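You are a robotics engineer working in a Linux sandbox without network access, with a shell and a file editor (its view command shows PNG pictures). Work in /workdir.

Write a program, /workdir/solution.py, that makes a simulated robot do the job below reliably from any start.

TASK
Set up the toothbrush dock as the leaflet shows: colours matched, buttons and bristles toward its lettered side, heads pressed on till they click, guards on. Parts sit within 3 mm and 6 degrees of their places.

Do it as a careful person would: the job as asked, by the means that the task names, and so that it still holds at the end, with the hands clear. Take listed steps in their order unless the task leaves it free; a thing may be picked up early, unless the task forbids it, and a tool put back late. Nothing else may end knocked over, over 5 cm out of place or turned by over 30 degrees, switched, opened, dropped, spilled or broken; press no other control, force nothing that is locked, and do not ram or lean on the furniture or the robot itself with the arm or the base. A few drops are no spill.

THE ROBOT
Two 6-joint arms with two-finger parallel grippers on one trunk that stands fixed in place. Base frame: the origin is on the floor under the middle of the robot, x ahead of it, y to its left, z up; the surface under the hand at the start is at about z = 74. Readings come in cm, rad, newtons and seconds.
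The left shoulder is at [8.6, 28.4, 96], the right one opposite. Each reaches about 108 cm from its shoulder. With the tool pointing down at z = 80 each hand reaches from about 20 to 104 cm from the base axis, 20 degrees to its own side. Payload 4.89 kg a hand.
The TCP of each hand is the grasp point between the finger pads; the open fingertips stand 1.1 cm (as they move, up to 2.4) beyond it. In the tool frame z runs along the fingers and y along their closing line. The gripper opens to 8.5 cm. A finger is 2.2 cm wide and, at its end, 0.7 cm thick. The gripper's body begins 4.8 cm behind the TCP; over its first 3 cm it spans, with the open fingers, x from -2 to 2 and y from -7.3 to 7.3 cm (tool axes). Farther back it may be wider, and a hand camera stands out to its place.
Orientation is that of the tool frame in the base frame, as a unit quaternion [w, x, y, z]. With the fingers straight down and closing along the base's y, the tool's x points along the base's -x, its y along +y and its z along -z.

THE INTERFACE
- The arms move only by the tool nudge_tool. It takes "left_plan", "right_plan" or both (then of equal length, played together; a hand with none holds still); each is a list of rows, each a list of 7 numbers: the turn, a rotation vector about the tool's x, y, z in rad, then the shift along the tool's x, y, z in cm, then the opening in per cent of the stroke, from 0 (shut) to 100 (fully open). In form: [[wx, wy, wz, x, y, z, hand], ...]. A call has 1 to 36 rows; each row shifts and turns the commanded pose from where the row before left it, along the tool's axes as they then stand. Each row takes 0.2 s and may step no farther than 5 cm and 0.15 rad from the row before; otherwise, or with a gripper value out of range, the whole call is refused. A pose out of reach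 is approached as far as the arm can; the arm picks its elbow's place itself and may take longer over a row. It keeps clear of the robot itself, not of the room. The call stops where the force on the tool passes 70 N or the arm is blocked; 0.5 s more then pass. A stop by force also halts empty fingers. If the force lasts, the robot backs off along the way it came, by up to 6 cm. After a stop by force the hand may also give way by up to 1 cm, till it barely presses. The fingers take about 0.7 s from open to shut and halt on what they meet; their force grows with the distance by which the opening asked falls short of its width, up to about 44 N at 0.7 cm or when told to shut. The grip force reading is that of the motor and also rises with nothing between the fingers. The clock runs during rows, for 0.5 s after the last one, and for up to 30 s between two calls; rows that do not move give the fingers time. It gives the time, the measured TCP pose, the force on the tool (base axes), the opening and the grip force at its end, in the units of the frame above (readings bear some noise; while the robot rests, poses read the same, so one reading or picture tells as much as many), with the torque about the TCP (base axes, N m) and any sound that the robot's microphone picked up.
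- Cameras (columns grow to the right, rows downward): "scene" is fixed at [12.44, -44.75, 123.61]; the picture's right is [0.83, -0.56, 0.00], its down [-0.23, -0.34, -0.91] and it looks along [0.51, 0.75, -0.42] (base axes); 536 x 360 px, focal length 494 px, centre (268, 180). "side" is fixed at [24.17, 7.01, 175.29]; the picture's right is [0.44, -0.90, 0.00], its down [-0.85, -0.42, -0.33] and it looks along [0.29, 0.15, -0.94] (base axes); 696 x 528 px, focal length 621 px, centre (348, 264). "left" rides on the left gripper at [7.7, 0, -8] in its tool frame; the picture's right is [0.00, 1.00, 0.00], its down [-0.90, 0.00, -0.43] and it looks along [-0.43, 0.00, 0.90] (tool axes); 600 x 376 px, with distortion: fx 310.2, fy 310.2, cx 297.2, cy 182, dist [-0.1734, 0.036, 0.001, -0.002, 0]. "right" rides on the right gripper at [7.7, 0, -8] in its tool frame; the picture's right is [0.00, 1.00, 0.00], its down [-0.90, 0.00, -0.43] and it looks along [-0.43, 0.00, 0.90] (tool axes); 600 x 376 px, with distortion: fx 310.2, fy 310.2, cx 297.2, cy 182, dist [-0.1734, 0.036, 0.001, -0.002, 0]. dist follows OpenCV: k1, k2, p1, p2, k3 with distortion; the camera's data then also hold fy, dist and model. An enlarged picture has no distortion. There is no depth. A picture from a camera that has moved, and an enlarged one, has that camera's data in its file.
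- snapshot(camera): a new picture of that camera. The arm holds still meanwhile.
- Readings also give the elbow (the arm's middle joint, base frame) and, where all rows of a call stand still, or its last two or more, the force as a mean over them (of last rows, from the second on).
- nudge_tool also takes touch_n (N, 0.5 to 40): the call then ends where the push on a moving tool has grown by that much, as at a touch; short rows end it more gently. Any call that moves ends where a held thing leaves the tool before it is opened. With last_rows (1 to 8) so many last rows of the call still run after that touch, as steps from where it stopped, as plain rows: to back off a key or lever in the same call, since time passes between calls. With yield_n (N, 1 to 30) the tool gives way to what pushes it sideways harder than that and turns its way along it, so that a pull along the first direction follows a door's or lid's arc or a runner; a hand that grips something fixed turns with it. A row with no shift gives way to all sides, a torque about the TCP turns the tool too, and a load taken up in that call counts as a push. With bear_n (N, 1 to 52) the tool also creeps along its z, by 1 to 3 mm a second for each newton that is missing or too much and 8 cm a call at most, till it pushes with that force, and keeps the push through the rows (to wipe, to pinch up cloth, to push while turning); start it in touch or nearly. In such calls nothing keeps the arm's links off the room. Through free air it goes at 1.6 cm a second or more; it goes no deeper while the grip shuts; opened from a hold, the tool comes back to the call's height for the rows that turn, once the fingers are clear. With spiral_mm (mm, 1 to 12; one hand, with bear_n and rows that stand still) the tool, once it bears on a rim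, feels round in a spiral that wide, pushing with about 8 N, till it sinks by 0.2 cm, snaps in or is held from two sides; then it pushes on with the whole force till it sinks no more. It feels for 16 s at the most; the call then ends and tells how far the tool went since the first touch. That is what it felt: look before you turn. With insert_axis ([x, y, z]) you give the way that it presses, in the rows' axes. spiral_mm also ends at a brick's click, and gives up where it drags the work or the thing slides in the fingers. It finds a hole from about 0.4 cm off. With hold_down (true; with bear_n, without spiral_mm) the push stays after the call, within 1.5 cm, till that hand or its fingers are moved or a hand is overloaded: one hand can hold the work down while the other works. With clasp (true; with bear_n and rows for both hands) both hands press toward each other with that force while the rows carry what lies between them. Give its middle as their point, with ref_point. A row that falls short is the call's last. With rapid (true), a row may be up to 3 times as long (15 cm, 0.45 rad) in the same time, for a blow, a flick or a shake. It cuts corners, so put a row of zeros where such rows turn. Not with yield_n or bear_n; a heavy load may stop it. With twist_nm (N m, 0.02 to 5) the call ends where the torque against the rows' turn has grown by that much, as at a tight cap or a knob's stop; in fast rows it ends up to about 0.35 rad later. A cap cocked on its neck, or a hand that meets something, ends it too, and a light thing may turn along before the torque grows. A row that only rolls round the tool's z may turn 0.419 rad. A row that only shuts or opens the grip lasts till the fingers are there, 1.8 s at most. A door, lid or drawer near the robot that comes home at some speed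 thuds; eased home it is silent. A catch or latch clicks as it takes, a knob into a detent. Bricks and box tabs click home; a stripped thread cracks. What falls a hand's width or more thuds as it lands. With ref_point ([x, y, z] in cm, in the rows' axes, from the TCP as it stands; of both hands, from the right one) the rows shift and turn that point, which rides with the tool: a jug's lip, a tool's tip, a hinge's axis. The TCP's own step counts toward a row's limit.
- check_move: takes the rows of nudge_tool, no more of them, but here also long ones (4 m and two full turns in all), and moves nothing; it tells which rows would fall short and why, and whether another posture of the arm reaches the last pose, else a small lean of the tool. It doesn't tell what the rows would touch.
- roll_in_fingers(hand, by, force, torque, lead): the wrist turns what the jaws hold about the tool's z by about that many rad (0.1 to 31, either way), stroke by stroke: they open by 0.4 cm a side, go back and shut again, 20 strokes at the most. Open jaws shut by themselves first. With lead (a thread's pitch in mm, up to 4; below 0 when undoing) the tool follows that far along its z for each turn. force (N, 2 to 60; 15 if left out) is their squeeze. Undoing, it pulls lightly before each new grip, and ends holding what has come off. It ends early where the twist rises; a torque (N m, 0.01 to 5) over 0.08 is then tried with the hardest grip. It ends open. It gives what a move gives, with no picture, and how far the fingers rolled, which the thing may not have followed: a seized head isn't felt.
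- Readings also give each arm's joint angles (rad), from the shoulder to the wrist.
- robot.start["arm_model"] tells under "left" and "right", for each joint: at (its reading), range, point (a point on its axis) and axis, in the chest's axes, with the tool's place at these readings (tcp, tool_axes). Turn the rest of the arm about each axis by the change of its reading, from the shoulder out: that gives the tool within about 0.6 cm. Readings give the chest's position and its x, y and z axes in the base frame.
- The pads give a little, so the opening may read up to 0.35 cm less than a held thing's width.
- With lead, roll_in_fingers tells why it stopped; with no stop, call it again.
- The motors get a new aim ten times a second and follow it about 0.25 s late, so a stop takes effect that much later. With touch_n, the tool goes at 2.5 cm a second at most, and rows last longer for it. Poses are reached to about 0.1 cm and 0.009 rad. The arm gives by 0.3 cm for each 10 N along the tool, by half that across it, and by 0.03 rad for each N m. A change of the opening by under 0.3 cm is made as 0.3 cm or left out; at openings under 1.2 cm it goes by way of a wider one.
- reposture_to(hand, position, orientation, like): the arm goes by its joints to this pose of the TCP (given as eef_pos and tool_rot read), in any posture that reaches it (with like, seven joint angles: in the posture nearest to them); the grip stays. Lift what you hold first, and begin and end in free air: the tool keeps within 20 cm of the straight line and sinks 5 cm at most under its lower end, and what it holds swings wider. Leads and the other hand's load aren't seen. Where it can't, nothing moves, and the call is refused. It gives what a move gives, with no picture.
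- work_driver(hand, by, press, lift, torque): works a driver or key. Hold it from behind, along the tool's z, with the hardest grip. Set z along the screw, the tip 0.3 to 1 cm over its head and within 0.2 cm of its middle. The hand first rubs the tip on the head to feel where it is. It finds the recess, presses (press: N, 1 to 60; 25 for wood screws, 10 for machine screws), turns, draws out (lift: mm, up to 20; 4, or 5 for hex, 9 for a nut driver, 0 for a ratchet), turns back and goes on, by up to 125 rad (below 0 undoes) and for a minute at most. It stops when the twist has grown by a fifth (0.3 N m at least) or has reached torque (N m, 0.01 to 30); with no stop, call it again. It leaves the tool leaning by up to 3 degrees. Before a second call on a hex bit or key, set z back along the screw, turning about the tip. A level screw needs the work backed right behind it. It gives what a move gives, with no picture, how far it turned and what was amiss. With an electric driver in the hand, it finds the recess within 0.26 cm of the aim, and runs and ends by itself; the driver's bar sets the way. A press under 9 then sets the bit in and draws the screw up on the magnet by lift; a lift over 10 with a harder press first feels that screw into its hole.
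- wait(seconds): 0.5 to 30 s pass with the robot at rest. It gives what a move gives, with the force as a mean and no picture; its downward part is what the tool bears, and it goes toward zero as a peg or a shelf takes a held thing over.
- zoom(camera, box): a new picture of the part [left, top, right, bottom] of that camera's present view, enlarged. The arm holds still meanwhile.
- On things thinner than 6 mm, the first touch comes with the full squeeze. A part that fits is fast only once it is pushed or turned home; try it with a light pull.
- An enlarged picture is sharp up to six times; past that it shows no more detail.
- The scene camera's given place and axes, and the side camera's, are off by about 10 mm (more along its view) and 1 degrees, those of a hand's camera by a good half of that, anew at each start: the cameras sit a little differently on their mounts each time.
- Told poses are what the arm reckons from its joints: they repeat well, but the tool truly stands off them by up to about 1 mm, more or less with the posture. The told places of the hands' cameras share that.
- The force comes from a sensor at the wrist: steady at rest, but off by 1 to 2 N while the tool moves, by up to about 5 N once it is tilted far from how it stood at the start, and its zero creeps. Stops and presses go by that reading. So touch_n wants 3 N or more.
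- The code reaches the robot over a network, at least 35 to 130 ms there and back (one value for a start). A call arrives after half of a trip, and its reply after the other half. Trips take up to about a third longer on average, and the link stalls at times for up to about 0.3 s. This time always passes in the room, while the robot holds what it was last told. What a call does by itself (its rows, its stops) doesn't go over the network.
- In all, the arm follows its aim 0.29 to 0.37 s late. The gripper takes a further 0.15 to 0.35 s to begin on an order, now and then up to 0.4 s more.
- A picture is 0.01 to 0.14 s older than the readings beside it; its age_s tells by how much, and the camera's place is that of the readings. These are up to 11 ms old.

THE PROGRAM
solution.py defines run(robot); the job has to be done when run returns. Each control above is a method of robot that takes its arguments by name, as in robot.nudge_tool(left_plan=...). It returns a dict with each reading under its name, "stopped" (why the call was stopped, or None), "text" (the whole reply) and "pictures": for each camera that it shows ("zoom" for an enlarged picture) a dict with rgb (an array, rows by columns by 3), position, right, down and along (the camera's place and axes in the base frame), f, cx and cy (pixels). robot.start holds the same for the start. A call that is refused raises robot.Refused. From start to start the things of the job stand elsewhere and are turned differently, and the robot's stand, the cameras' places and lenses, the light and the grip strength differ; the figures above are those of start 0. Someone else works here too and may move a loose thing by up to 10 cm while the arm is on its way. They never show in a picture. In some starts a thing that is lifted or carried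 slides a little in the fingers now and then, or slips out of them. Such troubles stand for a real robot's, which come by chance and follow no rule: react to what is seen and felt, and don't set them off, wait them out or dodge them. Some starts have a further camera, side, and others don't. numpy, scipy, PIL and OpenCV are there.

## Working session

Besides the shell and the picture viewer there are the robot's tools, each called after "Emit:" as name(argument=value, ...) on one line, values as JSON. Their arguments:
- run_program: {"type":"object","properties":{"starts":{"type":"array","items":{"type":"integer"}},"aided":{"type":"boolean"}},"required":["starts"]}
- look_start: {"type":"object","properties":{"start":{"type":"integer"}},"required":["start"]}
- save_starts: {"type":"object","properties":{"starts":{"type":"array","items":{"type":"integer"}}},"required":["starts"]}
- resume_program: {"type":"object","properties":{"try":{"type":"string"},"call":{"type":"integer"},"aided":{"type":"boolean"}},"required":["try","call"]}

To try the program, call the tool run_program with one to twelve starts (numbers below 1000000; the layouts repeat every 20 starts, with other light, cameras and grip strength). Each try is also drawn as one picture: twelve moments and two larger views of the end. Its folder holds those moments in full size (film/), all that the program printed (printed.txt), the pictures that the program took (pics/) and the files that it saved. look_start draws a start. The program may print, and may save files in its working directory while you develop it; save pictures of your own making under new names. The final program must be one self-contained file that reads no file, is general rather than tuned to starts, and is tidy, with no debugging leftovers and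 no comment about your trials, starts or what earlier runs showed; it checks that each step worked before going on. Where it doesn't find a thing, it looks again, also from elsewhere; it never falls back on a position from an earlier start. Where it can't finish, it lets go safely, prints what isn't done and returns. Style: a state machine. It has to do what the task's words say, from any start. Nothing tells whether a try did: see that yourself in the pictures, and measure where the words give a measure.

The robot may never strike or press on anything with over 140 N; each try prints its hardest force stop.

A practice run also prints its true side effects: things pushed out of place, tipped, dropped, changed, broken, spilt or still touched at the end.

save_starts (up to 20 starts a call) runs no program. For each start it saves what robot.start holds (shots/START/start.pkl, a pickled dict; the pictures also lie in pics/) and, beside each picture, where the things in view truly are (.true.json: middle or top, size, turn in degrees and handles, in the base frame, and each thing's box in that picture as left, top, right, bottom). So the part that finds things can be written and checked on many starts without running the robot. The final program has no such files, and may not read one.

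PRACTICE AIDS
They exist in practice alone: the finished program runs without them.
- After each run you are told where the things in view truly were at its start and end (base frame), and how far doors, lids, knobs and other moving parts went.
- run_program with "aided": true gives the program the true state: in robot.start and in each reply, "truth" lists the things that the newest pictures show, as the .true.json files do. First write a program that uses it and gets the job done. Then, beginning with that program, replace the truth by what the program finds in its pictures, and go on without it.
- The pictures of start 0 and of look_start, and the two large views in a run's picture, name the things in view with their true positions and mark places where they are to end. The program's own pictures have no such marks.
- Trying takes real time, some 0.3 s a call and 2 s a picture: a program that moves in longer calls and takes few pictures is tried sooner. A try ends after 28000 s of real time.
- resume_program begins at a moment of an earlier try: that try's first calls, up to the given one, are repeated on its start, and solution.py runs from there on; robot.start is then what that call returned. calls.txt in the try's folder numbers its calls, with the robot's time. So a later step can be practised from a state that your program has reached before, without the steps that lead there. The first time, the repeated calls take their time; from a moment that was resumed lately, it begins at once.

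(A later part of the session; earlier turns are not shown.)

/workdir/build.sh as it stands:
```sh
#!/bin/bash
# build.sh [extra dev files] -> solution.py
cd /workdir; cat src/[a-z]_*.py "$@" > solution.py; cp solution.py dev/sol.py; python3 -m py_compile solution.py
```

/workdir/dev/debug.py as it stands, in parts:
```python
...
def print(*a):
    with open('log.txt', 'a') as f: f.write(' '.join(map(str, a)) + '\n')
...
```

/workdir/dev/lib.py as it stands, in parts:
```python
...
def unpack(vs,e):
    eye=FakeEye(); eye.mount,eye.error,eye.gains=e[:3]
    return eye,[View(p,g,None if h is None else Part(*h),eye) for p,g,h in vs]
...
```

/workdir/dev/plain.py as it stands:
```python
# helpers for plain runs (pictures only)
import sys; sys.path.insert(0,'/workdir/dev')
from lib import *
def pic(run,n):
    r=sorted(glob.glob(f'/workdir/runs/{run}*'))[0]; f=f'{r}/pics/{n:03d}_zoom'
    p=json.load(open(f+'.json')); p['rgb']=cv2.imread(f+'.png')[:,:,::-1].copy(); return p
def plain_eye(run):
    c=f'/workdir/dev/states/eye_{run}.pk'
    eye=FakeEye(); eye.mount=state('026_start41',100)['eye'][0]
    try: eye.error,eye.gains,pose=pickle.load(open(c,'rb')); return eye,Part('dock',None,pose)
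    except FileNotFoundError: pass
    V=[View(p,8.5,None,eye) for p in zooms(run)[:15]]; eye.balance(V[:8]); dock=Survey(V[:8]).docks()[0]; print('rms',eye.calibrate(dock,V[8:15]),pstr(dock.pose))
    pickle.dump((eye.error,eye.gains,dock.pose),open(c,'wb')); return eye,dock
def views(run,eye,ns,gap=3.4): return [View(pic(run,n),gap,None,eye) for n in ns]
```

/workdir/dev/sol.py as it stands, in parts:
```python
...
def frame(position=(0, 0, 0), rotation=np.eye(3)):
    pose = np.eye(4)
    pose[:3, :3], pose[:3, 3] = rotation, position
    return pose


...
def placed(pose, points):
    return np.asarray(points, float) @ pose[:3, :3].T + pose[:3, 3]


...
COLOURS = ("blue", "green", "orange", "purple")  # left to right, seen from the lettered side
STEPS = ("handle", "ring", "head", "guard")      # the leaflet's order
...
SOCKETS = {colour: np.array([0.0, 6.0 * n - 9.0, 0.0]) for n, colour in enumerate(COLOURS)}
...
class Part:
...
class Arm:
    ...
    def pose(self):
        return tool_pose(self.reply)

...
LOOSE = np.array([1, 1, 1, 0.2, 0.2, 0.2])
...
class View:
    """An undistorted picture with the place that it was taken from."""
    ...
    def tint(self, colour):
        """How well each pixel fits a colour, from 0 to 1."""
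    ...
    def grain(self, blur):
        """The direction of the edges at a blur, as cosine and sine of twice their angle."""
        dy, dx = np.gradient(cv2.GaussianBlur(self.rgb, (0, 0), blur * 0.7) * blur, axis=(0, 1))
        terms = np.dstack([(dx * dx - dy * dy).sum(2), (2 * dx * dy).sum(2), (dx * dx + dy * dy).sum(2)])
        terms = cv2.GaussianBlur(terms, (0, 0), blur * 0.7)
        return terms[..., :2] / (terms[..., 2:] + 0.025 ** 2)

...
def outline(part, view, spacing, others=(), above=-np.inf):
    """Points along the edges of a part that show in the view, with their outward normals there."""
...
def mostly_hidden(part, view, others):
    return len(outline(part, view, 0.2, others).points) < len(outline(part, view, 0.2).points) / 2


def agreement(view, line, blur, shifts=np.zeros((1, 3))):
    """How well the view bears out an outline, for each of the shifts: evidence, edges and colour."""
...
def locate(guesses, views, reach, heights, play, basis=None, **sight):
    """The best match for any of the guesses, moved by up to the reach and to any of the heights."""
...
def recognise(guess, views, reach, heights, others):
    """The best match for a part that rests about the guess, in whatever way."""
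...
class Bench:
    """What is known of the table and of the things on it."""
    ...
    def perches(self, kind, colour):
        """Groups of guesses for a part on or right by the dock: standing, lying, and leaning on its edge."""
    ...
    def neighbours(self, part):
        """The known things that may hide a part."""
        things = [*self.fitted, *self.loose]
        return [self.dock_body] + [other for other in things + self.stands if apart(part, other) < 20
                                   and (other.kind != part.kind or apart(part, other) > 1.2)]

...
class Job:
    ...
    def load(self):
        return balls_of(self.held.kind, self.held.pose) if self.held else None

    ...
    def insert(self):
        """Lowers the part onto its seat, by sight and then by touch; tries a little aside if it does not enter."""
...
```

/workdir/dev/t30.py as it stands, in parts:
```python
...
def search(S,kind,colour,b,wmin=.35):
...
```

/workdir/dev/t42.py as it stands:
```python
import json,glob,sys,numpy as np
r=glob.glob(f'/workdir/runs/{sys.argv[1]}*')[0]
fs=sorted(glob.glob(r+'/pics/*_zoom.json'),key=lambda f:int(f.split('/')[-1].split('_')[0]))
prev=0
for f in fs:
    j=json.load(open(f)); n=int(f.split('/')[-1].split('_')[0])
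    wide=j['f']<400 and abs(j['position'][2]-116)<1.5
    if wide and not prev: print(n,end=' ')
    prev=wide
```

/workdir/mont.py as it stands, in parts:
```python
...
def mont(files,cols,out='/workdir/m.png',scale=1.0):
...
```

Emit:
run_program(starts=[60,61,66,68,74,77,78,72], aided=true)

```text
start 60: the program ran to its end; ended at 501 s after 205 calls; force stops 1, the hardest at 70 N; side effects: brush guard on the floor; picture: runs/042_start60/film.png
truly, at the start (base frame, cm): toothbrush dock middle [53.1, 22.4, 75.8], turned -3.0 degrees; blue toothbrush handle middle [59.2, 48.6, 82.7], turned -96.0 degrees; blue marker ring middle [46.8, 53.5, 75.0], turned -128.0 degrees; bristle guard middle [60.2, -3.5, 75.7], turned -143.0 degrees; green toothbrush handle middle [60.3, 59.7, 82.7], turned -96.0 degrees; green marker ring middle [56.0, 53.3, 75.0], turned -102.0 degrees; bristle guard middle [51.9, 2.4, 75.7], turned 1.0 degrees; orange toothbrush handle middle [58.6, 43.0, 82.7], turned -96.0 degrees; orange marker ring middle [58.4, 71.8, 74.4], turned -109.0 degrees; bristle guard middle [55.1, -5.6, 75.7], turned -169.0 degrees; purple toothbrush handle middle [59.8, 54.1, 82.7], turned -96.0 degrees; purple marker ring middle [51.5, 52.8, 75.0], turned 138.0 degrees; bristle guard middle [60.1, 2.9, 75.7], turned -58.0 degrees; brush head middle [64.5, 3.7, 78.4], turned -89.0 degrees; brush head middle [64.7, -1.7, 78.4], turned -89.0 degrees; brush head middle [64.8, -7.1, 78.4], turned -89.0 degrees
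truly, at the end (base frame, cm): toothbrush dock middle [53.1, 22.4, 75.8], turned -3.0 degrees; blue toothbrush handle middle [104.1, 115.9, 1.8], turned -160.0 degrees; blue marker ring middle [46.8, 53.5, 75.0], turned -128.0 degrees; bristle guard middle [85.1, 48.4, 75.0], turned -66.0 degrees; green toothbrush handle middle [53.5, 80.0, 75.4], turned -118.0 degrees; green marker ring middle [68.7, 81.2, 74.4], turned -102.0 degrees; bristle guard middle [86.7, 122.3, 1.3], turned -139.0 degrees; orange toothbrush handle middle [68.6, 63.6, 75.4], turned -24.0 degrees; orange marker ring middle [71.9, 72.7, 74.4], turned -108.0 degrees; bristle guard middle [40.3, 111.9, 0.9], turned -41.0 degrees; purple toothbrush handle middle [86.4, 118.1, 1.8], turned 36.0 degrees; purple marker ring middle [72.5, 76.2, 74.4], turned -157.0 degrees; bristle guard middle [73.1, 82.9, 75.1], turned -57.0 degrees; brush head middle [76.2, 72.6, 74.8], turned 155.0 degrees; brush head middle [76.5, 71.0, 74.8], turned -116.0 degrees; brush head middle [65.1, 63.9, 75.5], turned -155.0 degrees
DROP head 4 [([-0.2, 0.8], 0)]
DROP head 12 [([-0.3, -4.0], 0)]
skipped head stopped in row 36 (left hand): the held thing left
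skipped guard stopped in row 17 (left hand): the force on the to
DROP guard 12 [([16.0, -33.6], 90), ([-9.7, 6.1], 90)]
DROP guard 24 [([-11.5, 11.1], 90), ([-30.8, 33.9], 90)]
DROP guard 4 [([0.0, 0.9], 0)]
DROP handle 12 [([37.0, 37.9], 90)]
DROP handle 24 [([-15.6, -2.0], 90)]
DROP handle 4 [([-2.6, -14.4], 90)]
DROP handle 12 [([13.3, 36.1], 90)]
missed blue ring
DROP ring 4 [([-0.4, -0.8], 0)]
DROP ring 12 [([0.8, -5.3], 0)]
DROP ring 24 [([-0.6, -5.8], 0)]

start 61: the program ran to its end; ended at 526 s after 219 calls; force stops 0; side effects: brush head on the floor; brush guard on the floor; brush ring orange on the floor; brush handle orange was dropped, not set down; brush handle green was dropped, not set down; brush handle blue was dropped, not set down; picture: runs/042_start61/film.png
truly, at the start (base frame, cm): toothbrush dock middle [54.1, 24.0, 75.8], turned -180.0 degrees; blue toothbrush handle middle [62.8, 39.7, 82.7], turned -90.0 degrees; blue marker ring middle [52.4, 44.4, 75.0], turned -69.0 degrees; bristle guard middle [54.6, -24.9, 75.7], turned 50.0 degrees; green toothbrush handle middle [62.8, 50.9, 82.7], turned -90.0 degrees; green marker ring middle [58.6, 39.8, 75.0], turned -85.0 degrees; bristle guard middle [53.0, -6.1, 75.7], turned -127.0 degrees; orange toothbrush handle middle [62.8, 34.1, 82.7], turned -90.0 degrees; orange marker ring middle [57.2, 60.9, 74.4], turned -65.0 degrees; bristle guard middle [50.1, -21.4, 75.7], turned 165.0 degrees; purple toothbrush handle middle [62.8, 45.3, 82.7], turned -90.0 degrees; purple marker ring middle [50.4, 38.3, 75.0], turned 175.0 degrees; bristle guard middle [51.1, -10.0, 75.7], turned 162.0 degrees; brush head middle [64.2, -7.2, 78.4], turned -96.0 degrees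; brush head middle [63.6, -12.5, 78.4], turned -96.0 degrees; brush head middle [63.1, -17.9, 78.4], turned -96.0 degrees
truly, at the end (base frame, cm): toothbrush dock middle [54.1, 24.0, 75.8], turned -180.0 degrees; blue toothbrush handle middle [63.5, 62.8, 75.4], turned 150.0 degrees; blue marker ring middle [69.0, 104.9, 0.8], turned 47.0 degrees; bristle guard middle [68.2, 78.0, 75.1], turned 54.0 degrees; green toothbrush handle middle [105.7, 97.6, 1.8], turned 171.0 degrees; green marker ring middle [70.1, 83.2, 27.4], turned -91.0 degrees; bristle guard middle [-28.5, 69.1, 1.1], turned 124.0 degrees; orange toothbrush handle middle [82.5, 112.5, 1.8], turned -105.0 degrees; orange marker ring middle [-10.3, 96.0, 1.0], turned 86.0 degrees; bristle guard middle [73.9, 76.6, 74.9], turned 164.0 degrees; purple toothbrush handle middle [78.1, 90.8, 1.8], turned -78.0 degrees; purple marker ring middle [74.2, 77.0, 8.3], turned 176.0 degrees; bristle guard middle [108.2, 61.6, 74.9], turned -142.0 degrees; brush head middle [75.9, 81.5, 0.7], turned -50.0 degrees; brush head middle [68.1, 112.8, 1.2], turned 114.0 degrees; brush head middle [81.2, 89.0, 1.2], turned -80.0 degrees
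DROP head 12 [([5.8, -0.5], 92)]
DROP head 24 [([-2.3, 32.0], 86)]
DROP head 4 [([-4.5, 9.7], 94)]
DROP guard 12 [([0.1, 0.2], 0)]
DROP guard 24 [([-98.6, -12.9], 0)]
DROP guard 4 [([1.8, -1.4], 90)]
DROP guard 12 [([2.3, -2.9], 90)]
DROP handle 24 [([-4.6, -15.2], 90)]
DROP handle 4 [([10.3, 21.5], 90)]
DROP handle 12 [([33.7, 19.6], 90), ([10.0, 34.9], 90)]
DROP handle 24 [([8.4, 30.5], 90), ([4.0, 8.8], 90)]
DROP ring 4 [([0.9, 26.9], 180), ([-78.4, 18.0], 95)]
DROP ring 12 [([0.0, 1.2], 0)]
missed orange ring
DROP ring 4 [([0.1, -5.0], 26)]

start 66: the program ran to its end; ended at 501 s after 206 calls; force stops 1, the hardest at 70 N; side effects: brush ring purple is still touched; brush handle purple was dropped, not set down; brush handle blue was dropped, not set down; brush handle orange was dropped, not set down; brush handle green was dropped, not set down; picture: runs/042_start66/film.png
truly, at the start (base frame, cm): toothbrush dock middle [54.5, 18.6, 75.8], turned -155.0 degrees; blue toothbrush handle middle [57.8, 39.7, 82.7], turned -90.0 degrees; blue marker ring middle [53.1, 31.6, 75.0], turned -14.0 degrees; bristle guard middle [45.4, -17.9, 75.7], turned 76.0 degrees; green toothbrush handle middle [57.8, 50.9, 82.7], turned -90.0 degrees; green marker ring middle [53.3, 41.8, 75.0], turned 106.0 degrees; bristle guard middle [60.5, -14.3, 75.7], turned -166.0 degrees; orange toothbrush handle middle [57.8, 34.1, 82.7], turned -90.0 degrees; orange marker ring middle [50.9, 67.1, 74.4], turned 25.0 degrees; bristle guard middle [51.5, -8.0, 75.7], turned -126.0 degrees; purple toothbrush handle middle [57.8, 45.3, 82.7], turned -90.0 degrees; purple marker ring middle [44.5, 38.9, 75.0], turned -34.0 degrees; bristle guard middle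 [51.5, -19.3, 75.7], turned -91.0 degrees; brush head middle [57.1, -6.4, 78.4], turned -90.0 degrees; brush head middle [57.1, -11.8, 78.4], turned -90.0 degrees; brush head middle [57.1, -17.2, 78.4], turned -90.0 degrees
truly, at the end (base frame, cm): toothbrush dock middle [54.5, 18.6, 75.8], turned -155.0 degrees; blue toothbrush handle middle [91.6, 89.0, 1.8], turned -87.0 degrees; blue marker ring middle [52.8, 39.3, 75.0], turned -18.0 degrees; bristle guard middle [71.2, 73.7, 74.9], turned -72.0 degrees; green toothbrush handle middle [75.0, 106.5, 1.8], turned -1.0 degrees; green marker ring middle [53.1, 41.9, 75.0], turned 104.0 degrees; bristle guard middle [66.2, 108.0, 1.4], turned 53.0 degrees; orange toothbrush handle middle [55.5, 70.2, 75.4], turned -47.0 degrees; orange marker ring middle [56.0, 118.8, 0.4], turned 73.0 degrees; bristle guard middle [68.5, 78.7, 75.0], turned -102.0 degrees; purple toothbrush handle middle [104.4, 79.1, 75.3], turned 17.0 degrees; purple marker ring middle [44.4, 38.7, 75.0], turned -33.0 degrees; bristle guard middle [70.6, 80.2, 75.1], turned -96.0 degrees; brush head middle [70.7, 113.2, 1.2], turned -88.0 degrees; brush head middle [71.0, 68.4, 74.7], turned -103.0 degrees; brush head middle [71.5, 92.7, 1.1], turned -167.0 degrees
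DROP head 12 [([-3.7, 31.4], 86)]
DROP head 24 [([0.0, -2.7], 0)]
DROP head 4 [([1.0, 10.8], 92)]
DROP guard 12 [([0.0, -2.3], 0)]
DROP guard 24 [([-8.3, 26.3], 90)]
DROP guard 4 [([4.5, -2.6], 0), ([2.6, -0.8], 90)]
DROP guard 12 [([0.1, -1.8], 0)]
DROP handle 24 [([19.0, 11.1], 90)]
skipped green handle stopped in row 7 (left hand): the arm was blocked;
DROP handle 12 [([6.5, 28.5], 90), ([-11.9, -9.6], 90)]
DROP handle 24 [([33.9, -2.9], 90)]
DROP ring 4 [([-19.6, -38.7], 0), ([-19.4, -36.7], 0), ([-16.5, 40.8], 0)]
missed green ring
DROP ring 24 []
missed purple ring

start 68: the program ran to its end; ended at 462 s after 191 calls; force stops 0; side effects: brush ring purple is still touched; brush handle blue was dropped, not set down; brush handle green was dropped, not set down; brush handle orange was dropped, not set down; picture: runs/042_start68/film.png
truly, at the start (base frame, cm): toothbrush dock middle [57.3, 14.3, 75.8], turned -114.0 degrees; blue toothbrush handle middle [67.8, 39.7, 82.7], turned -90.0 degrees; blue marker ring middle [54.6, 36.2, 75.0], turned 115.0 degrees; bristle guard middle [53.4, -13.7, 75.7], turned -3.0 degrees; green toothbrush handle middle [67.8, 50.9, 82.7], turned -90.0 degrees; green marker ring middle [61.7, 34.2, 75.0], turned 51.0 degrees; bristle guard middle [55.2, -24.8, 75.7], turned 135.0 degrees; orange toothbrush handle middle [67.8, 34.1, 82.7], turned -90.0 degrees; orange marker ring middle [47.2, 47.4, 74.4], turned 0.0 degrees; bristle guard middle [59.5, -8.3, 75.7], turned 92.0 degrees; purple toothbrush handle middle [67.8, 45.3, 82.7], turned -90.0 degrees; purple marker ring middle [60.1, 39.1, 75.0], turned 59.0 degrees; bristle guard middle [52.0, -19.3, 75.7], turned -57.0 degrees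; brush head middle [65.2, -8.4, 78.4], turned -101.0 degrees; brush head middle [64.2, -13.7, 78.4], turned -101.0 degrees; brush head middle [63.2, -19.0, 78.4], turned -101.0 degrees
truly, at the end (base frame, cm): toothbrush dock middle [57.3, 14.3, 75.8], turned -114.0 degrees; blue toothbrush handle middle [91.3, 112.6, 1.8], turned 94.0 degrees; blue marker ring middle [54.6, 36.2, 75.0], turned 115.0 degrees; bristle guard middle [79.7, 111.3, 1.5], turned -25.0 degrees; green toothbrush handle middle [76.2, 66.3, 75.3], turned 78.0 degrees; green marker ring middle [61.7, 34.2, 75.0], turned 51.0 degrees; bristle guard middle [73.1, 97.0, 1.4], turned 128.0 degrees; orange toothbrush handle middle [75.7, 105.6, 1.8], turned 2.0 degrees; orange marker ring middle [46.7, 48.4, 74.4], turned 0.0 degrees; bristle guard middle [97.9, -1.4, 8.5], turned -28.0 degrees; purple toothbrush handle middle [81.8, 78.3, 75.4], turned 177.0 degrees; purple marker ring middle [60.1, 39.1, 75.0], turned 59.0 degrees; bristle guard middle [111.1, 94.8, 1.4], turned 107.0 degrees; brush head middle [66.3, 63.0, 74.7], turned -148.0 degrees; brush head middle [69.2, 66.0, 74.8], turned -110.0 degrees; brush head middle [72.9, 63.5, 74.7], turned -174.0 degrees
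DROP head 4 [([-0.2, -0.4], 0)]
DROP head 12 [([-0.3, -1.5], 0)]
DROP head 24 [([0.0, 0.6], 0)]
DROP guard 4 [([7.6, 27.1], 0)]
DROP guard 12 [([2.5, 19.6], 90)]
DROP guard 24 [([0.3, 0.2], 0)]
DROP guard 4 [([35.9, 16.8], 90)]
DROP handle 12 [([13.9, 30.5], 90)]
DROP handle 24 [([7.5, 0.3], 90)]
DROP handle 4 [([4.9, -6.2], 90), ([2.4, 23.6], 90)]
DROP handle 12 [([0.9, -11.7], 90), ([6.5, 0.3], 90)]
missed blue ring
missed green ring
missed orange ring
missed purple ring

start 74: the program ran to its end; ended at 500 s after 207 calls; force stops 0; side effects: soap rack tipped; soap rack was pushed out of place; picture: runs/042_start74/film.png
truly, at the start (base frame, cm): toothbrush dock middle [55.6, 18.7, 75.8], turned -166.0 degrees; blue toothbrush handle middle [57.8, 39.7, 82.7], turned -90.0 degrees; blue marker ring middle [52.3, 32.4, 75.0], turned 17.0 degrees; bristle guard middle [52.1, -19.2, 75.7], turned 84.0 degrees; green toothbrush handle middle [57.8, 50.9, 82.7], turned -90.0 degrees; green marker ring middle [45.8, 44.9, 75.0], turned 122.0 degrees; bristle guard middle [45.1, -17.5, 75.7], turned -113.0 degrees; orange toothbrush handle middle [57.8, 34.1, 82.7], turned -90.0 degrees; orange marker ring middle [48.4, 57.8, 74.4], turned -28.0 degrees; bristle guard middle [52.1, -25.0, 75.7], turned -49.0 degrees; purple toothbrush handle middle [57.8, 45.3, 82.7], turned -90.0 degrees; purple marker ring middle [52.2, 42.5, 75.0], turned -93.0 degrees; bristle guard middle [48.0, -7.9, 75.7], turned 38.0 degrees; brush head middle [57.1, -6.4, 78.4], turned -90.0 degrees; brush head middle [57.1, -11.8, 78.4], turned -90.0 degrees; brush head middle [57.1, -17.2, 78.4], turned -90.0 degrees
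truly, at the end (base frame, cm): toothbrush dock middle [55.6, 18.7, 75.8], turned -166.0 degrees; blue toothbrush handle middle [76.5, 61.2, 10.2], turned 1.0 degrees; blue marker ring middle [52.3, 32.4, 75.0], turned 17.0 degrees; bristle guard middle [58.8, 97.9, 1.3], turned 53.0 degrees; green toothbrush handle middle [88.1, 107.3, 1.8], turned -32.0 degrees; green marker ring middle [87.8, 113.4, 0.8], turned 40.0 degrees; bristle guard middle [68.0, 75.5, 74.9], turned -138.0 degrees; orange toothbrush handle middle [92.6, 106.8, 1.8], turned 137.0 degrees; orange marker ring middle [71.5, 78.9, 7.9], turned 18.0 degrees; bristle guard middle [60.2, 49.0, 75.6], turned -24.0 degrees; purple toothbrush handle middle [82.2, 69.3, 75.4], turned 1.0 degrees; purple marker ring middle [74.3, 75.9, 74.4], turned -95.0 degrees; bristle guard middle [68.6, 71.2, 74.9], turned -57.0 degrees; brush head middle [63.9, 66.9, 74.7], turned -152.0 degrees; brush head middle [63.3, 84.6, 0.8], turned 105.0 degrees; brush head middle [66.8, 65.8, 74.8], turned -34.0 degrees
skipped head stopped in row 3 (left hand): the held thing left 
DROP head 4 [([-7.2, -15.0], 92), ([-8.3, 2.6], 94)]
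DROP head 12 [([-9.6, -11.1], 92), ([-1.5, -9.0], 92)]
DROP guard 24 [([-16.8, 15.9], 90)]
DROP guard 4 [([-0.7, -0.6], 90)]
skipped guard stopped in row 5 (left hand): the held thing left 
DROP guard 24 [([-13.4, -29.0], 90), ([-1.1, -3.4], 90)]
DROP handle 4 [([0.9, -20.8], 107)]
DROP handle 12 [([20.0, 28.3], 90)]
DROP handle 24 [([16.5, 25.3], 90), ([21.0, 24.8], 90)]
DROP handle 4 [([8.6, -8.7], 90)]
missed blue ring
DROP ring 24 [([18.2, 35.4], 180)]
DROP ring 4 [([-0.1, -3.1], 180)]
DROP ring 12 [([0.7, -2.1], 0)]

start 77: the program ran to its end; ended at 493 s after 198 calls; force stops 0; side effects: brush ring purple is still touched; picture: runs/042_start77/film.png
truly, at the start (base frame, cm): toothbrush dock middle [57.6, 20.1, 75.8], turned 23.0 degrees; blue toothbrush handle middle [67.7, 44.6, 82.7], turned -90.0 degrees; blue marker ring middle [56.3, 40.7, 75.0], turned 76.0 degrees; bristle guard middle [53.8, 5.6, 75.0], turned -141.0 degrees; green toothbrush handle middle [67.7, 55.8, 82.7], turned -90.0 degrees; green marker ring middle [62.7, 33.8, 74.4], turned 37.0 degrees; bristle guard middle [65.1, -18.2, 75.7], turned -27.0 degrees; orange toothbrush handle middle [67.7, 39.0, 82.7], turned -90.0 degrees; orange marker ring middle [60.7, 58.4, 75.0], turned 137.0 degrees; bristle guard middle [57.0, -15.5, 75.7], turned 125.0 degrees; purple toothbrush handle middle [67.7, 50.2, 82.7], turned -90.0 degrees; purple marker ring middle [59.9, 45.6, 75.0], turned -78.0 degrees; bristle guard middle [60.5, -3.0, 75.7], turned -16.0 degrees; brush head middle [70.0, -2.7, 78.4], turned -96.0 degrees; brush head middle [69.5, -8.0, 78.4], turned -96.0 degrees; brush head middle [69.0, -13.4, 78.4], turned -96.0 degrees
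truly, at the end (base frame, cm): toothbrush dock middle [57.6, 20.1, 75.8], turned 23.0 degrees; blue toothbrush handle middle [71.4, 104.5, 1.7], turned 34.0 degrees; blue marker ring middle [73.2, 84.5, 74.4], turned 93.0 degrees; bristle guard middle [91.9, 100.1, 1.5], turned 154.0 degrees; green toothbrush handle middle [85.7, 78.0, 75.4], turned 50.0 degrees; green marker ring middle [62.9, 32.8, 74.4], turned 22.0 degrees; bristle guard middle [93.9, 82.5, 74.9], turned -86.0 degrees; orange toothbrush handle middle [82.5, 99.9, 2.5], turned -92.0 degrees; orange marker ring middle [61.1, 57.4, 75.0], turned 137.0 degrees; bristle guard middle [95.4, 116.6, 1.5], turned 125.0 degrees; purple toothbrush handle middle [83.9, 115.0, 1.8], turned 82.0 degrees; purple marker ring middle [60.5, 44.6, 75.0], turned -77.0 degrees; bristle guard middle [107.5, 106.9, 1.3], turned 82.0 degrees; brush head middle [69.6, 72.1, 74.7], turned 176.0 degrees; brush head middle [81.0, 58.5, 74.8], turned 107.0 degrees; brush head middle [82.6, 118.9, 1.1], turned -5.0 degrees
DROP head 12 [([-1.4, -7.2], 92)]
DROP head 24 [([-0.1, -0.8], 0)]
DROP head 4 [([-1.1, 36.7], 92)]
DROP guard 12 [([0.1, -0.7], 90)]
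DROP guard 24 [([18.3, 4.5], 90)]
DROP guard 4 [([6.7, 35.0], 180)]
DROP guard 12 [([5.2, 6.2], 90), ([36.0, 28.9], 90)]
DROP handle 24 [([-1.9, 22.8], 90)]
DROP handle 4 [([10.1, 0.0], 90)]
DROP handle 12 [([-6.3, 22.4], 90), ([4.9, 17.9], 84)]
DROP handle 24 [([12.3, 37.0], 90)]
DROP ring 4 [([-0.4, 2.5], 0)]
missed green ring
missed orange ring
missed purple ring

start 78: the program ran to its end; ended at 475 s after 200 calls; force stops 0; side effects: brush head on the floor; brush handle purple was dropped, not set down; brush handle green was dropped, not set down; brush handle orange was dropped, not set down; brush handle blue was dropped, not set down; picture: runs/042_start78/film.png
truly, at the start (base frame, cm): toothbrush dock middle [52.8, 10.0, 75.8], turned 32.0 degrees; blue toothbrush handle middle [57.8, 34.7, 82.7], turned -90.0 degrees; blue marker ring middle [53.2, 31.3, 75.0], turned 30.0 degrees; bristle guard middle [50.1, -17.5, 75.7], turned -121.0 degrees; green toothbrush handle middle [57.8, 45.9, 82.7], turned -90.0 degrees; green marker ring middle [52.0, 27.0, 75.0], turned -171.0 degrees; bristle guard middle [53.5, -27.5, 75.7], turned -55.0 degrees; orange toothbrush handle middle [57.8, 29.1, 82.7], turned -90.0 degrees; orange marker ring middle [46.7, 53.0, 74.4], turned -4.0 degrees; bristle guard middle [45.1, -19.2, 75.7], turned -28.0 degrees; purple toothbrush handle middle [57.8, 40.3, 82.7], turned -90.0 degrees; purple marker ring middle [46.0, 30.3, 75.0], turned 80.0 degrees; bristle guard middle [45.4, -24.4, 75.7], turned 25.0 degrees; brush head middle [56.7, -11.9, 78.4], turned -85.0 degrees; brush head middle [57.2, -17.3, 78.4], turned -85.0 degrees; brush head middle [57.7, -22.7, 78.4], turned -85.0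 degrees
truly, at the end (base frame, cm): toothbrush dock middle [52.8, 10.0, 75.8], turned 32.0 degrees; blue toothbrush handle middle [73.3, 102.4, 1.8], turned 119.0 degrees; blue marker ring middle [66.6, 96.5, 1.4], turned 0.0 degrees; bristle guard middle [67.1, 84.9, 1.3], turned -74.0 degrees; green toothbrush handle middle [65.1, 92.1, 1.8], turned 47.0 degrees; green marker ring middle [52.1, 27.3, 75.0], turned -171.0 degrees; bristle guard middle [66.2, 19.7, 75.1], turned 120.0 degrees; orange toothbrush handle middle [84.8, 80.5, 1.4], turned -90.0 degrees; orange marker ring middle [69.8, 61.6, 8.6], turned 95.0 degrees; bristle guard middle [44.4, -19.1, 75.6], turned 5.0 degrees; purple toothbrush handle middle [79.3, 102.3, 1.8], turned 119.0 degrees; purple marker ring middle [101.9, 90.0, 1.4], turned 157.0 degrees; bristle guard middle [35.8, -19.7, 75.1], turned 54.0 degrees; brush head middle [74.8, 88.1, 1.1], turned -31.0 degrees; brush head middle [64.1, 75.2, 0.7], turned 15.0 degrees; brush head middle [75.2, 88.7, 1.4], turned -27.0 degrees
DROP head 24 [([4.9, 4.9], 92)]
DROP head 4 [([-6.7, -2.8], 92)]
DROP head 12 [([1.4, 5.3], 92), ([-0.2, 5.3], 101)]
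DROP guard 24 [([6.4, 28.5], 90)]
skipped guard stopped in row 20 (left hand): the held thing left
skipped guard stopped in row 4 (left hand): the held thing left 
skipped guard stopped in row 6 (left hand): the held thing left 
DROP handle 4 [([-4.2, 19.7], 90)]
DROP handle 12 [([1.3, 20.3], 90), ([-3.1, 10.5], 90)]
DROP handle 24 [([14.0, 2.5], 90)]
DROP handle 4 [([0.5, 20.4], 90), ([-7.7, 10.1], 90), ([6.7, 20.1], 90)]
DROP ring 12 [([-0.2, 18.5], 90)]
missed green ring
DROP ring 4 [([-1.0, -16.4], 90), ([-24.7, -47.3], 0)]
DROP ring 12 [([29.1, 8.0], 90)]

start 72: the program ran to its end; ended at 429 s after 183 calls; force stops 0; side effects: brush ring purple is still touched; brush handle orange was dropped, not set down; brush handle blue was dropped, not set down; brush handle purple was dropped, not set down; picture: runs/042_start72/film.png
truly, at the start (base frame, cm): toothbrush dock middle [60.7, 13.8, 75.8], turned -4.0 degrees; blue toothbrush handle middle [67.8, 44.7, 82.7], turned -90.0 degrees; blue marker ring middle [62.2, 40.3, 75.0], turned -18.0 degrees; bristle guard middle [56.3, -6.3, 75.7], turned 180.0 degrees; green toothbrush handle middle [67.8, 55.9, 82.7], turned -90.0 degrees; green marker ring middle [66.3, 33.6, 74.4], turned -84.0 degrees; bristle guard middle [63.6, -19.6, 75.7], turned 166.0 degrees; orange toothbrush handle middle [67.8, 39.1, 82.7], turned -90.0 degrees; orange marker ring middle [49.4, 60.7, 74.4], turned 130.0 degrees; bristle guard middle [70.5, -13.4, 75.7], turned 11.0 degrees; purple toothbrush handle middle [67.8, 50.3, 82.7], turned -90.0 degrees; purple marker ring middle [59.1, 46.1, 75.0], turned 73.0 degrees; bristle guard middle [60.4, -8.4, 75.7], turned -165.0 degrees; brush head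 middle [64.4, -1.6, 78.4], turned -81.0 degrees; brush head middle [65.2, -6.9, 78.4], turned -81.0 degrees; brush head middle [66.0, -12.3, 78.4], turned -81.0 degrees
truly, at the end (base frame, cm): toothbrush dock middle [60.7, 13.8, 75.8], turned -4.0 degrees; blue toothbrush handle middle [86.3, 67.2, 75.4], turned -143.0 degrees; blue marker ring middle [79.9, 77.9, 74.4], turned 130.0 degrees; bristle guard middle [86.8, 83.8, 75.0], turned 148.0 degrees; green toothbrush handle middle [55.4, 70.1, 75.4], turned -178.0 degrees; green marker ring middle [66.4, 32.5, 74.4], turned -88.0 degrees; bristle guard middle [80.8, 84.8, 75.1], turned -105.0 degrees; orange toothbrush handle middle [81.4, 112.6, 1.8], turned 64.0 degrees; orange marker ring middle [74.2, 77.5, 74.4], turned -113.0 degrees; bristle guard middle [74.6, 37.7, 75.1], turned -76.0 degrees; purple toothbrush handle middle [79.1, 100.9, 1.8], turned 177.0 degrees; purple marker ring middle [59.6, 45.1, 75.0], turned 73.0 degrees; bristle guard middle [76.8, 80.2, 75.1], turned -162.0 degrees; brush head middle [64.4, -1.6, 78.4], turned -77.0 degrees; brush head middle [72.5, 82.7, 74.7], turned -12.0 degrees; brush head middle [59.4, 22.3, 74.7], turned -151.0 degrees
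skipped head stopped in row 9 (left hand): the held thing left 
DROP head 24 [([-1.5, 6.0], 91)]
skipped head stopped in row 24 (left hand): the held thing left
DROP guard 12 [([8.1, 5.8], 90)]
DROP guard 24 [([-0.7, -0.6], 0)]
skipped guard stopped in row 29 (left hand): the held thing left
DROP guard 12 [([-2.1, -44.3], 0), ([0.1, -1.8], 0)]
DROP handle 24 [([7.2, -10.2], 90)]
DROP handle 4 [([5.6, -14.8], 90), ([-25.3, -11.9], 90)]
DROP handle 12 [([5.7, 34.5], 90)]
skipped purple handle the arm fell short
DROP ring 4 [([1.2, -0.1], 180)]
missed green ring
DROP ring 24 [([-8.3, -45.5], 0), ([-0.5, -0.5], 180), ([-15.2, -33.0], 0)]
missed purple ring
```

```bash
cd /workdir && cp -r src_v5/* src/ && ./build.sh && cat > dev/t44.py <<'E'
from plain import *
run='041_start118'; eye,dock=plain_eye(run); b=Bench(); b.dock=dock; b.table=dock.pose[2,3]-3.6
b.done={p for p in product(STEPS,COLOURS)}-{('guard','green')}
for ns in ((1026,1028,1031,1033),(1162,1164,1168,1170)):
  V=views(run,eye,ns,8.5 if 0 else 3.4)
  for key in [('guard',None),('ring','green'),('ring','orange'),('head',None)]:
    for gs in b.perches(*key):
        m=locate(gs,V,2.6,(0,),LOOSE,others=[b.dock_body,*b.fitted]); print(key,placed(inv(dock.pose),m.part.middle),np.array(m[1:]))
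for ns in ((1035,1037),(1173,1176),(1173,1176,1179),(1351,1354)):
  V=views(run,eye,ns); s=SOCKETS['blue' if ns[0]==1035 else 'green']
  for key in [('guard',None),('ring','green'),('ring','blue')]:
    g=Part(*key,dock.pose@frame(s)); m=recognise(g,V,1.3,(-.3,0,.3),b.neighbours(g)); print(ns,key,placed(inv(dock.pose),m.part.middle),np.array(m[1:]),m.sure,[len(outline(m.part,v,.1,b.neighbours(g)).points) for v in V])
E
cd dev; python3 t44.py
```

```text
('guard', None) [0.178 3.252 0.972] [-0.701  0.131  0.   ]
('ring', 'green') [-0.796 -3.018  0.395] [5.299 0.072 0.246]
('ring', 'orange') [0.438 2.934 0.395] [0. 0. 0.]
('head', None) [ 3.656 -4.538  3.94 ] [6.083 0.051 0.526]
('head', None) [-3.543 -8.98  -2.997] [0. 0. 0.]
('head', None) [ 1.314 -5.067  0.213] [15.79   0.052  0.89 ]
('guard', None) [-0.026  3.153  0.892] [-5.073  0.068  0.   ]
('ring', 'green') [-1.016 -2.834  0.952] [43.096  0.168  0.699]
('ring', 'orange') [0.438 2.934 0.395] [0. 0. 0.]
('head', None) [ 3.314 -4.646  3.677] [-6.179  0.035  0.473]
('head', None) [-3.628 -8.622 -2.997] [0. 0. 0.]
('head', None) [ 1.367 -5.011  0.092] [-7.757  0.02   0.866]
(1035, 1037) ('guard', None) [-0.078 -8.995  0.227] [2.324 0.6   0.   ] True [8, 16]
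(1035, 1037) ('ring', 'green') [  0.43  -10.693   0.342] [-14.592   0.203   0.   ] False [58, 51]
(1035, 1037) ('ring', 'blue') [  0.43  -10.693   0.342] [3.798 0.203 0.571] False [58, 51]
(1173, 1176) ('guard', None) [-0.017 -2.954  0.783] [1.808 0.45  0.   ] False [40, 26]
(1173, 1176) ('ring', 'green') [ 0.049 -4.773  0.694] [4.438 0.244 0.545] False [73, 77]
(1173, 1176) ('ring', 'blue') [ 0.466 -4.669  0.066] [-29.376   0.048   0.   ] False [42, 41]Traceback (most recent call last):
  File "/workdir/dev/t44.py", line 10, in <module>
    V=views(run,eye,ns); s=SOCKETS['blue' if ns[0]==1035 else 'green']
  File "/workdir/dev/plain.py", line 14, in views
    def views(run,eye,ns,gap=3.4): return [View(pic(run,n),gap,None,eye) for n in ns]
                                                ~~~^^^^^^^
  File "/workdir/dev/plain.py", line 6, in pic
    p=json.load(open(f+'.json')); p['rgb']=cv2.imread(f+'.png')[:,:,::-1].copy(); return p
                ~~~~^^^^^^^^^^^
FileNotFoundError: [Errno 2] No such file or directory: '/workdir/runs/041_start118/pics/1179_zoom.json'
```

```bash
cd /workdir && cat > dev/t45.py <<'E'
from plain import *
import re
rows=[]
for r in sorted(glob.glob('/workdir/runs/02[2346]_*')):
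    run=r.split('/')[-1]
    try: L=open(r+'/log.txt').read()
    except: continue
    for n,rest in re.findall(r'#(\d+) recognise (.*)',L):
        try: d=pickle.load(open(f'{r}/f{int(n):03d}.pkl','rb'))
        except: continue
        if d['guess'][0] not in ('ring','guard'): continue
        eye,V=unpack(d['views'],d['eye']); p=Part(d['guess'][0],d['guess'][1],d['pose']); O=[Part(*o) for o in d['others']]
        lines=[outline(p,v,.1,O) for v in V]; s=np.array([agreement(v,l,.03)[:,0] for v,l in zip(V,lines)])
        m=re.search(r'T\[(.*?)\]',rest); err=norm(np.array(m.group(1).split(),float)) if m else np.nan
        rows.append((run,int(n),p.kind,(s[:,1].mean()+s[:,1].min())/2,s[:,2].mean(),s[:,0].sum(),all(mostly_hidden(p,v,O) for v in V),err,p.floor,p.tilt))
        View.tint.cache_clear(); View.grain.cache_clear()
pickle.dump(rows,open('/workdir/dev/t45.pk','wb'))
for kind in ('ring','guard'):
    for name,sel in (('true loose',lambda r:r[7]<.4 and r[8]<80),('true seated',lambda r:r[7]<.4 and r[8]>80),('false',lambda r:r[7]>=.4)):
        R=[r for r in rows if r[2]==kind and sel(r)]
        if R: print(kind,name,len(R),'edges',np.percentile([r[3] for r in R],[0,2,10,50,90,100]),'col',np.percentile([r[4] for r in R],[0,2,10,50,90,100]),'ev',np.percentile([r[5] for r in R],[0,2,50,100]),'hidden',sum(r[6] for r in R))
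print([ (r[0],r[1],r[2],*np.round(r[3:6],2),round(r[7],1),round(r[9])) for r in rows if r[7]>=.4 and r[3]>.5])
E
cd dev; timeout 560 python3 t45.py | sed 's/np.float64//g'
```

```text
ring true loose 153 edges [0.682 0.715 0.758 0.837 0.885 0.916] col [0.361 0.434 0.524 0.777 0.957 1.   ] ev [ 93.481  96.691 123.962 145.509] hidden 0
ring true seated 131 edges [0.523 0.656 0.721 0.845 0.889 0.929] col [0.039 0.063 0.148 0.65  0.868 0.988] ev [ 39.581  48.71   73.87  111.93 ] hidden 0
ring false 107 edges [0.011 0.02  0.029 0.176 0.716 0.833] col [0.    0.    0.044 0.197 0.777 0.956] ev [-79.052 -77.654 -19.545 129.413] hidden 3
guard true loose 128 edges [0.616 0.656 0.726 0.78  0.819 0.843] col [0.437 0.463 0.521 0.846 0.934 0.99 ] ev [ 72.877  85.302 122.193 295.054] hidden 0
guard true seated 94 edges [0.617 0.632 0.688 0.753 0.805 0.84 ] col [0.451 0.506 0.584 0.741 0.86  0.935] ev [ 61.436  75.461 107.04  128.681] hidden 0
guard false 22 edges [0.006 0.067 0.167 0.225 0.253 0.388] col [0.    0.    0.    0.    0.014 0.217] ev [-59.86  -59.659 -41.785  -4.363] hidden 0
[('022_start32', 81, 'ring', (0.72), (0.67), (106.3), (0.4), 1), ('022_start32', 82, 'ring', (0.83), (0.84), (127.58), (0.5), 1), ('022_start32', 83, 'ring', (0.74), (0.65), (102.98), (0.5), 1), ('022_start32', 84, 'ring', (0.66), (0.75), (101.26), (0.4), 1), ('022_start32', 90, 'ring', (0.82), (0.38), (49.98), (0.5), 1), ('022_start32', 92, 'ring', (0.64), (0.42), (40.47), (0.5), 1), ('022_start32', 98, 'ring', (0.62), (0.41), (47.49), (0.5), 1), ('022_start32', 100, 'ring', (0.68), (0.4), (53.6), (0.5), 1), ('022_start32', 104, 'ring', (0.83), (0.51), (108.92), (0.5), 0), ('022_start32', 105, 'ring', (0.76), (0.78), (115.14), (0.5), 1), ('022_start32', 112, 'ring', (0.82), (0.71), (120.65), (0.5), 0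), ('022_start32', 113, 'ring', (0.81), (0.89), (126.72), (0.6), 1), ('022_start32', 128, 'ring', (0.75), (0.62), (106.78), (0.4), 1), ('022_start32', 129, 'ring', (0.82), (0.9), (129.41), (0.5), 1), ('022_start32', 145, 'ring', (0.67), (0.57), (63.46), (0.4), 1), ('022_start32', 153, 'ring', (0.69), (0.61), (63.47), (0.5), 1), ('022_start32', 161, 'ring', (0.67), (0.6), (66.81), (0.4), 1), ('022_start32', 169, 'ring', (0.75), (0.58), (73.0), (0.4), 1), ('022_start32', 180, 'ring', (0.7), (0.57), (62.33), (0.5), 1), ('022_start32', 186, 'ring', (0.71), (0.6), (66.76), (0.5), 1), ('022_start32', 198, 'ring', (0.72), (0.57), (68.69), (0.4), 1)]
```

```bash
cd /workdir && grep -H "did not close" runs/04[01]*/printed.txt runs/025*/printed.txt runs/025*/log.txt 2>/dev/null | grep -v start118 | cut -c1-120; for r in 040_start108 040_start114 041_start122; do echo $r $(python3 dev/t42.py $r); cat runs/$r/printed.txt | cut -c1-70; done
```

```text
runs/040_start108/printed.txt:pick: the fingers did not close on the purple ring
runs/040_start114/printed.txt:pick: the fingers did not close on the guard
runs/041_start122/printed.txt:pick: the fingers did not close on the purple ring
runs/025_start100/printed.txt:pick: the fingers did not close on the blue ring
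runs/025_start103/printed.txt:pick: the fingers did not close on the blue ring
runs/025_start106/printed.txt:pick: the fingers did not close on the blue ring
040_start108 5 265 709
pick: the fingers did not close on the purple ring
carry: stopped in row 16 (left hand): the held thing left the tool; th
040_start114 5 486
pick: the fingers did not close on the guard
041_start122 5 251
pick: the fingers did not close on the purple ring
```

```bash
cd /workdir && cat > dev/t46.py <<'E'
import glob,sys,json
sys.path.insert(0,'/workdir'); from mont import mont
out=[]
for run,n in (('040_start108',265),('041_start122',251),('041_start118',276),('040_start114',486)):
    fs=sorted(glob.glob(f'/workdir/runs/{run}/pics/*_zoom.png'),key=lambda f:int(f.split('/')[-1].split('_')[0]))
    k=[int(f.split('/')[-1].split('_')[0]) for f in fs].index(n)
    out+=fs[k-2:k]+fs[k+10:k+12]
mont(out,4,scale=.62)
E
python3 dev/t46.py
```

```text
(no output)
```

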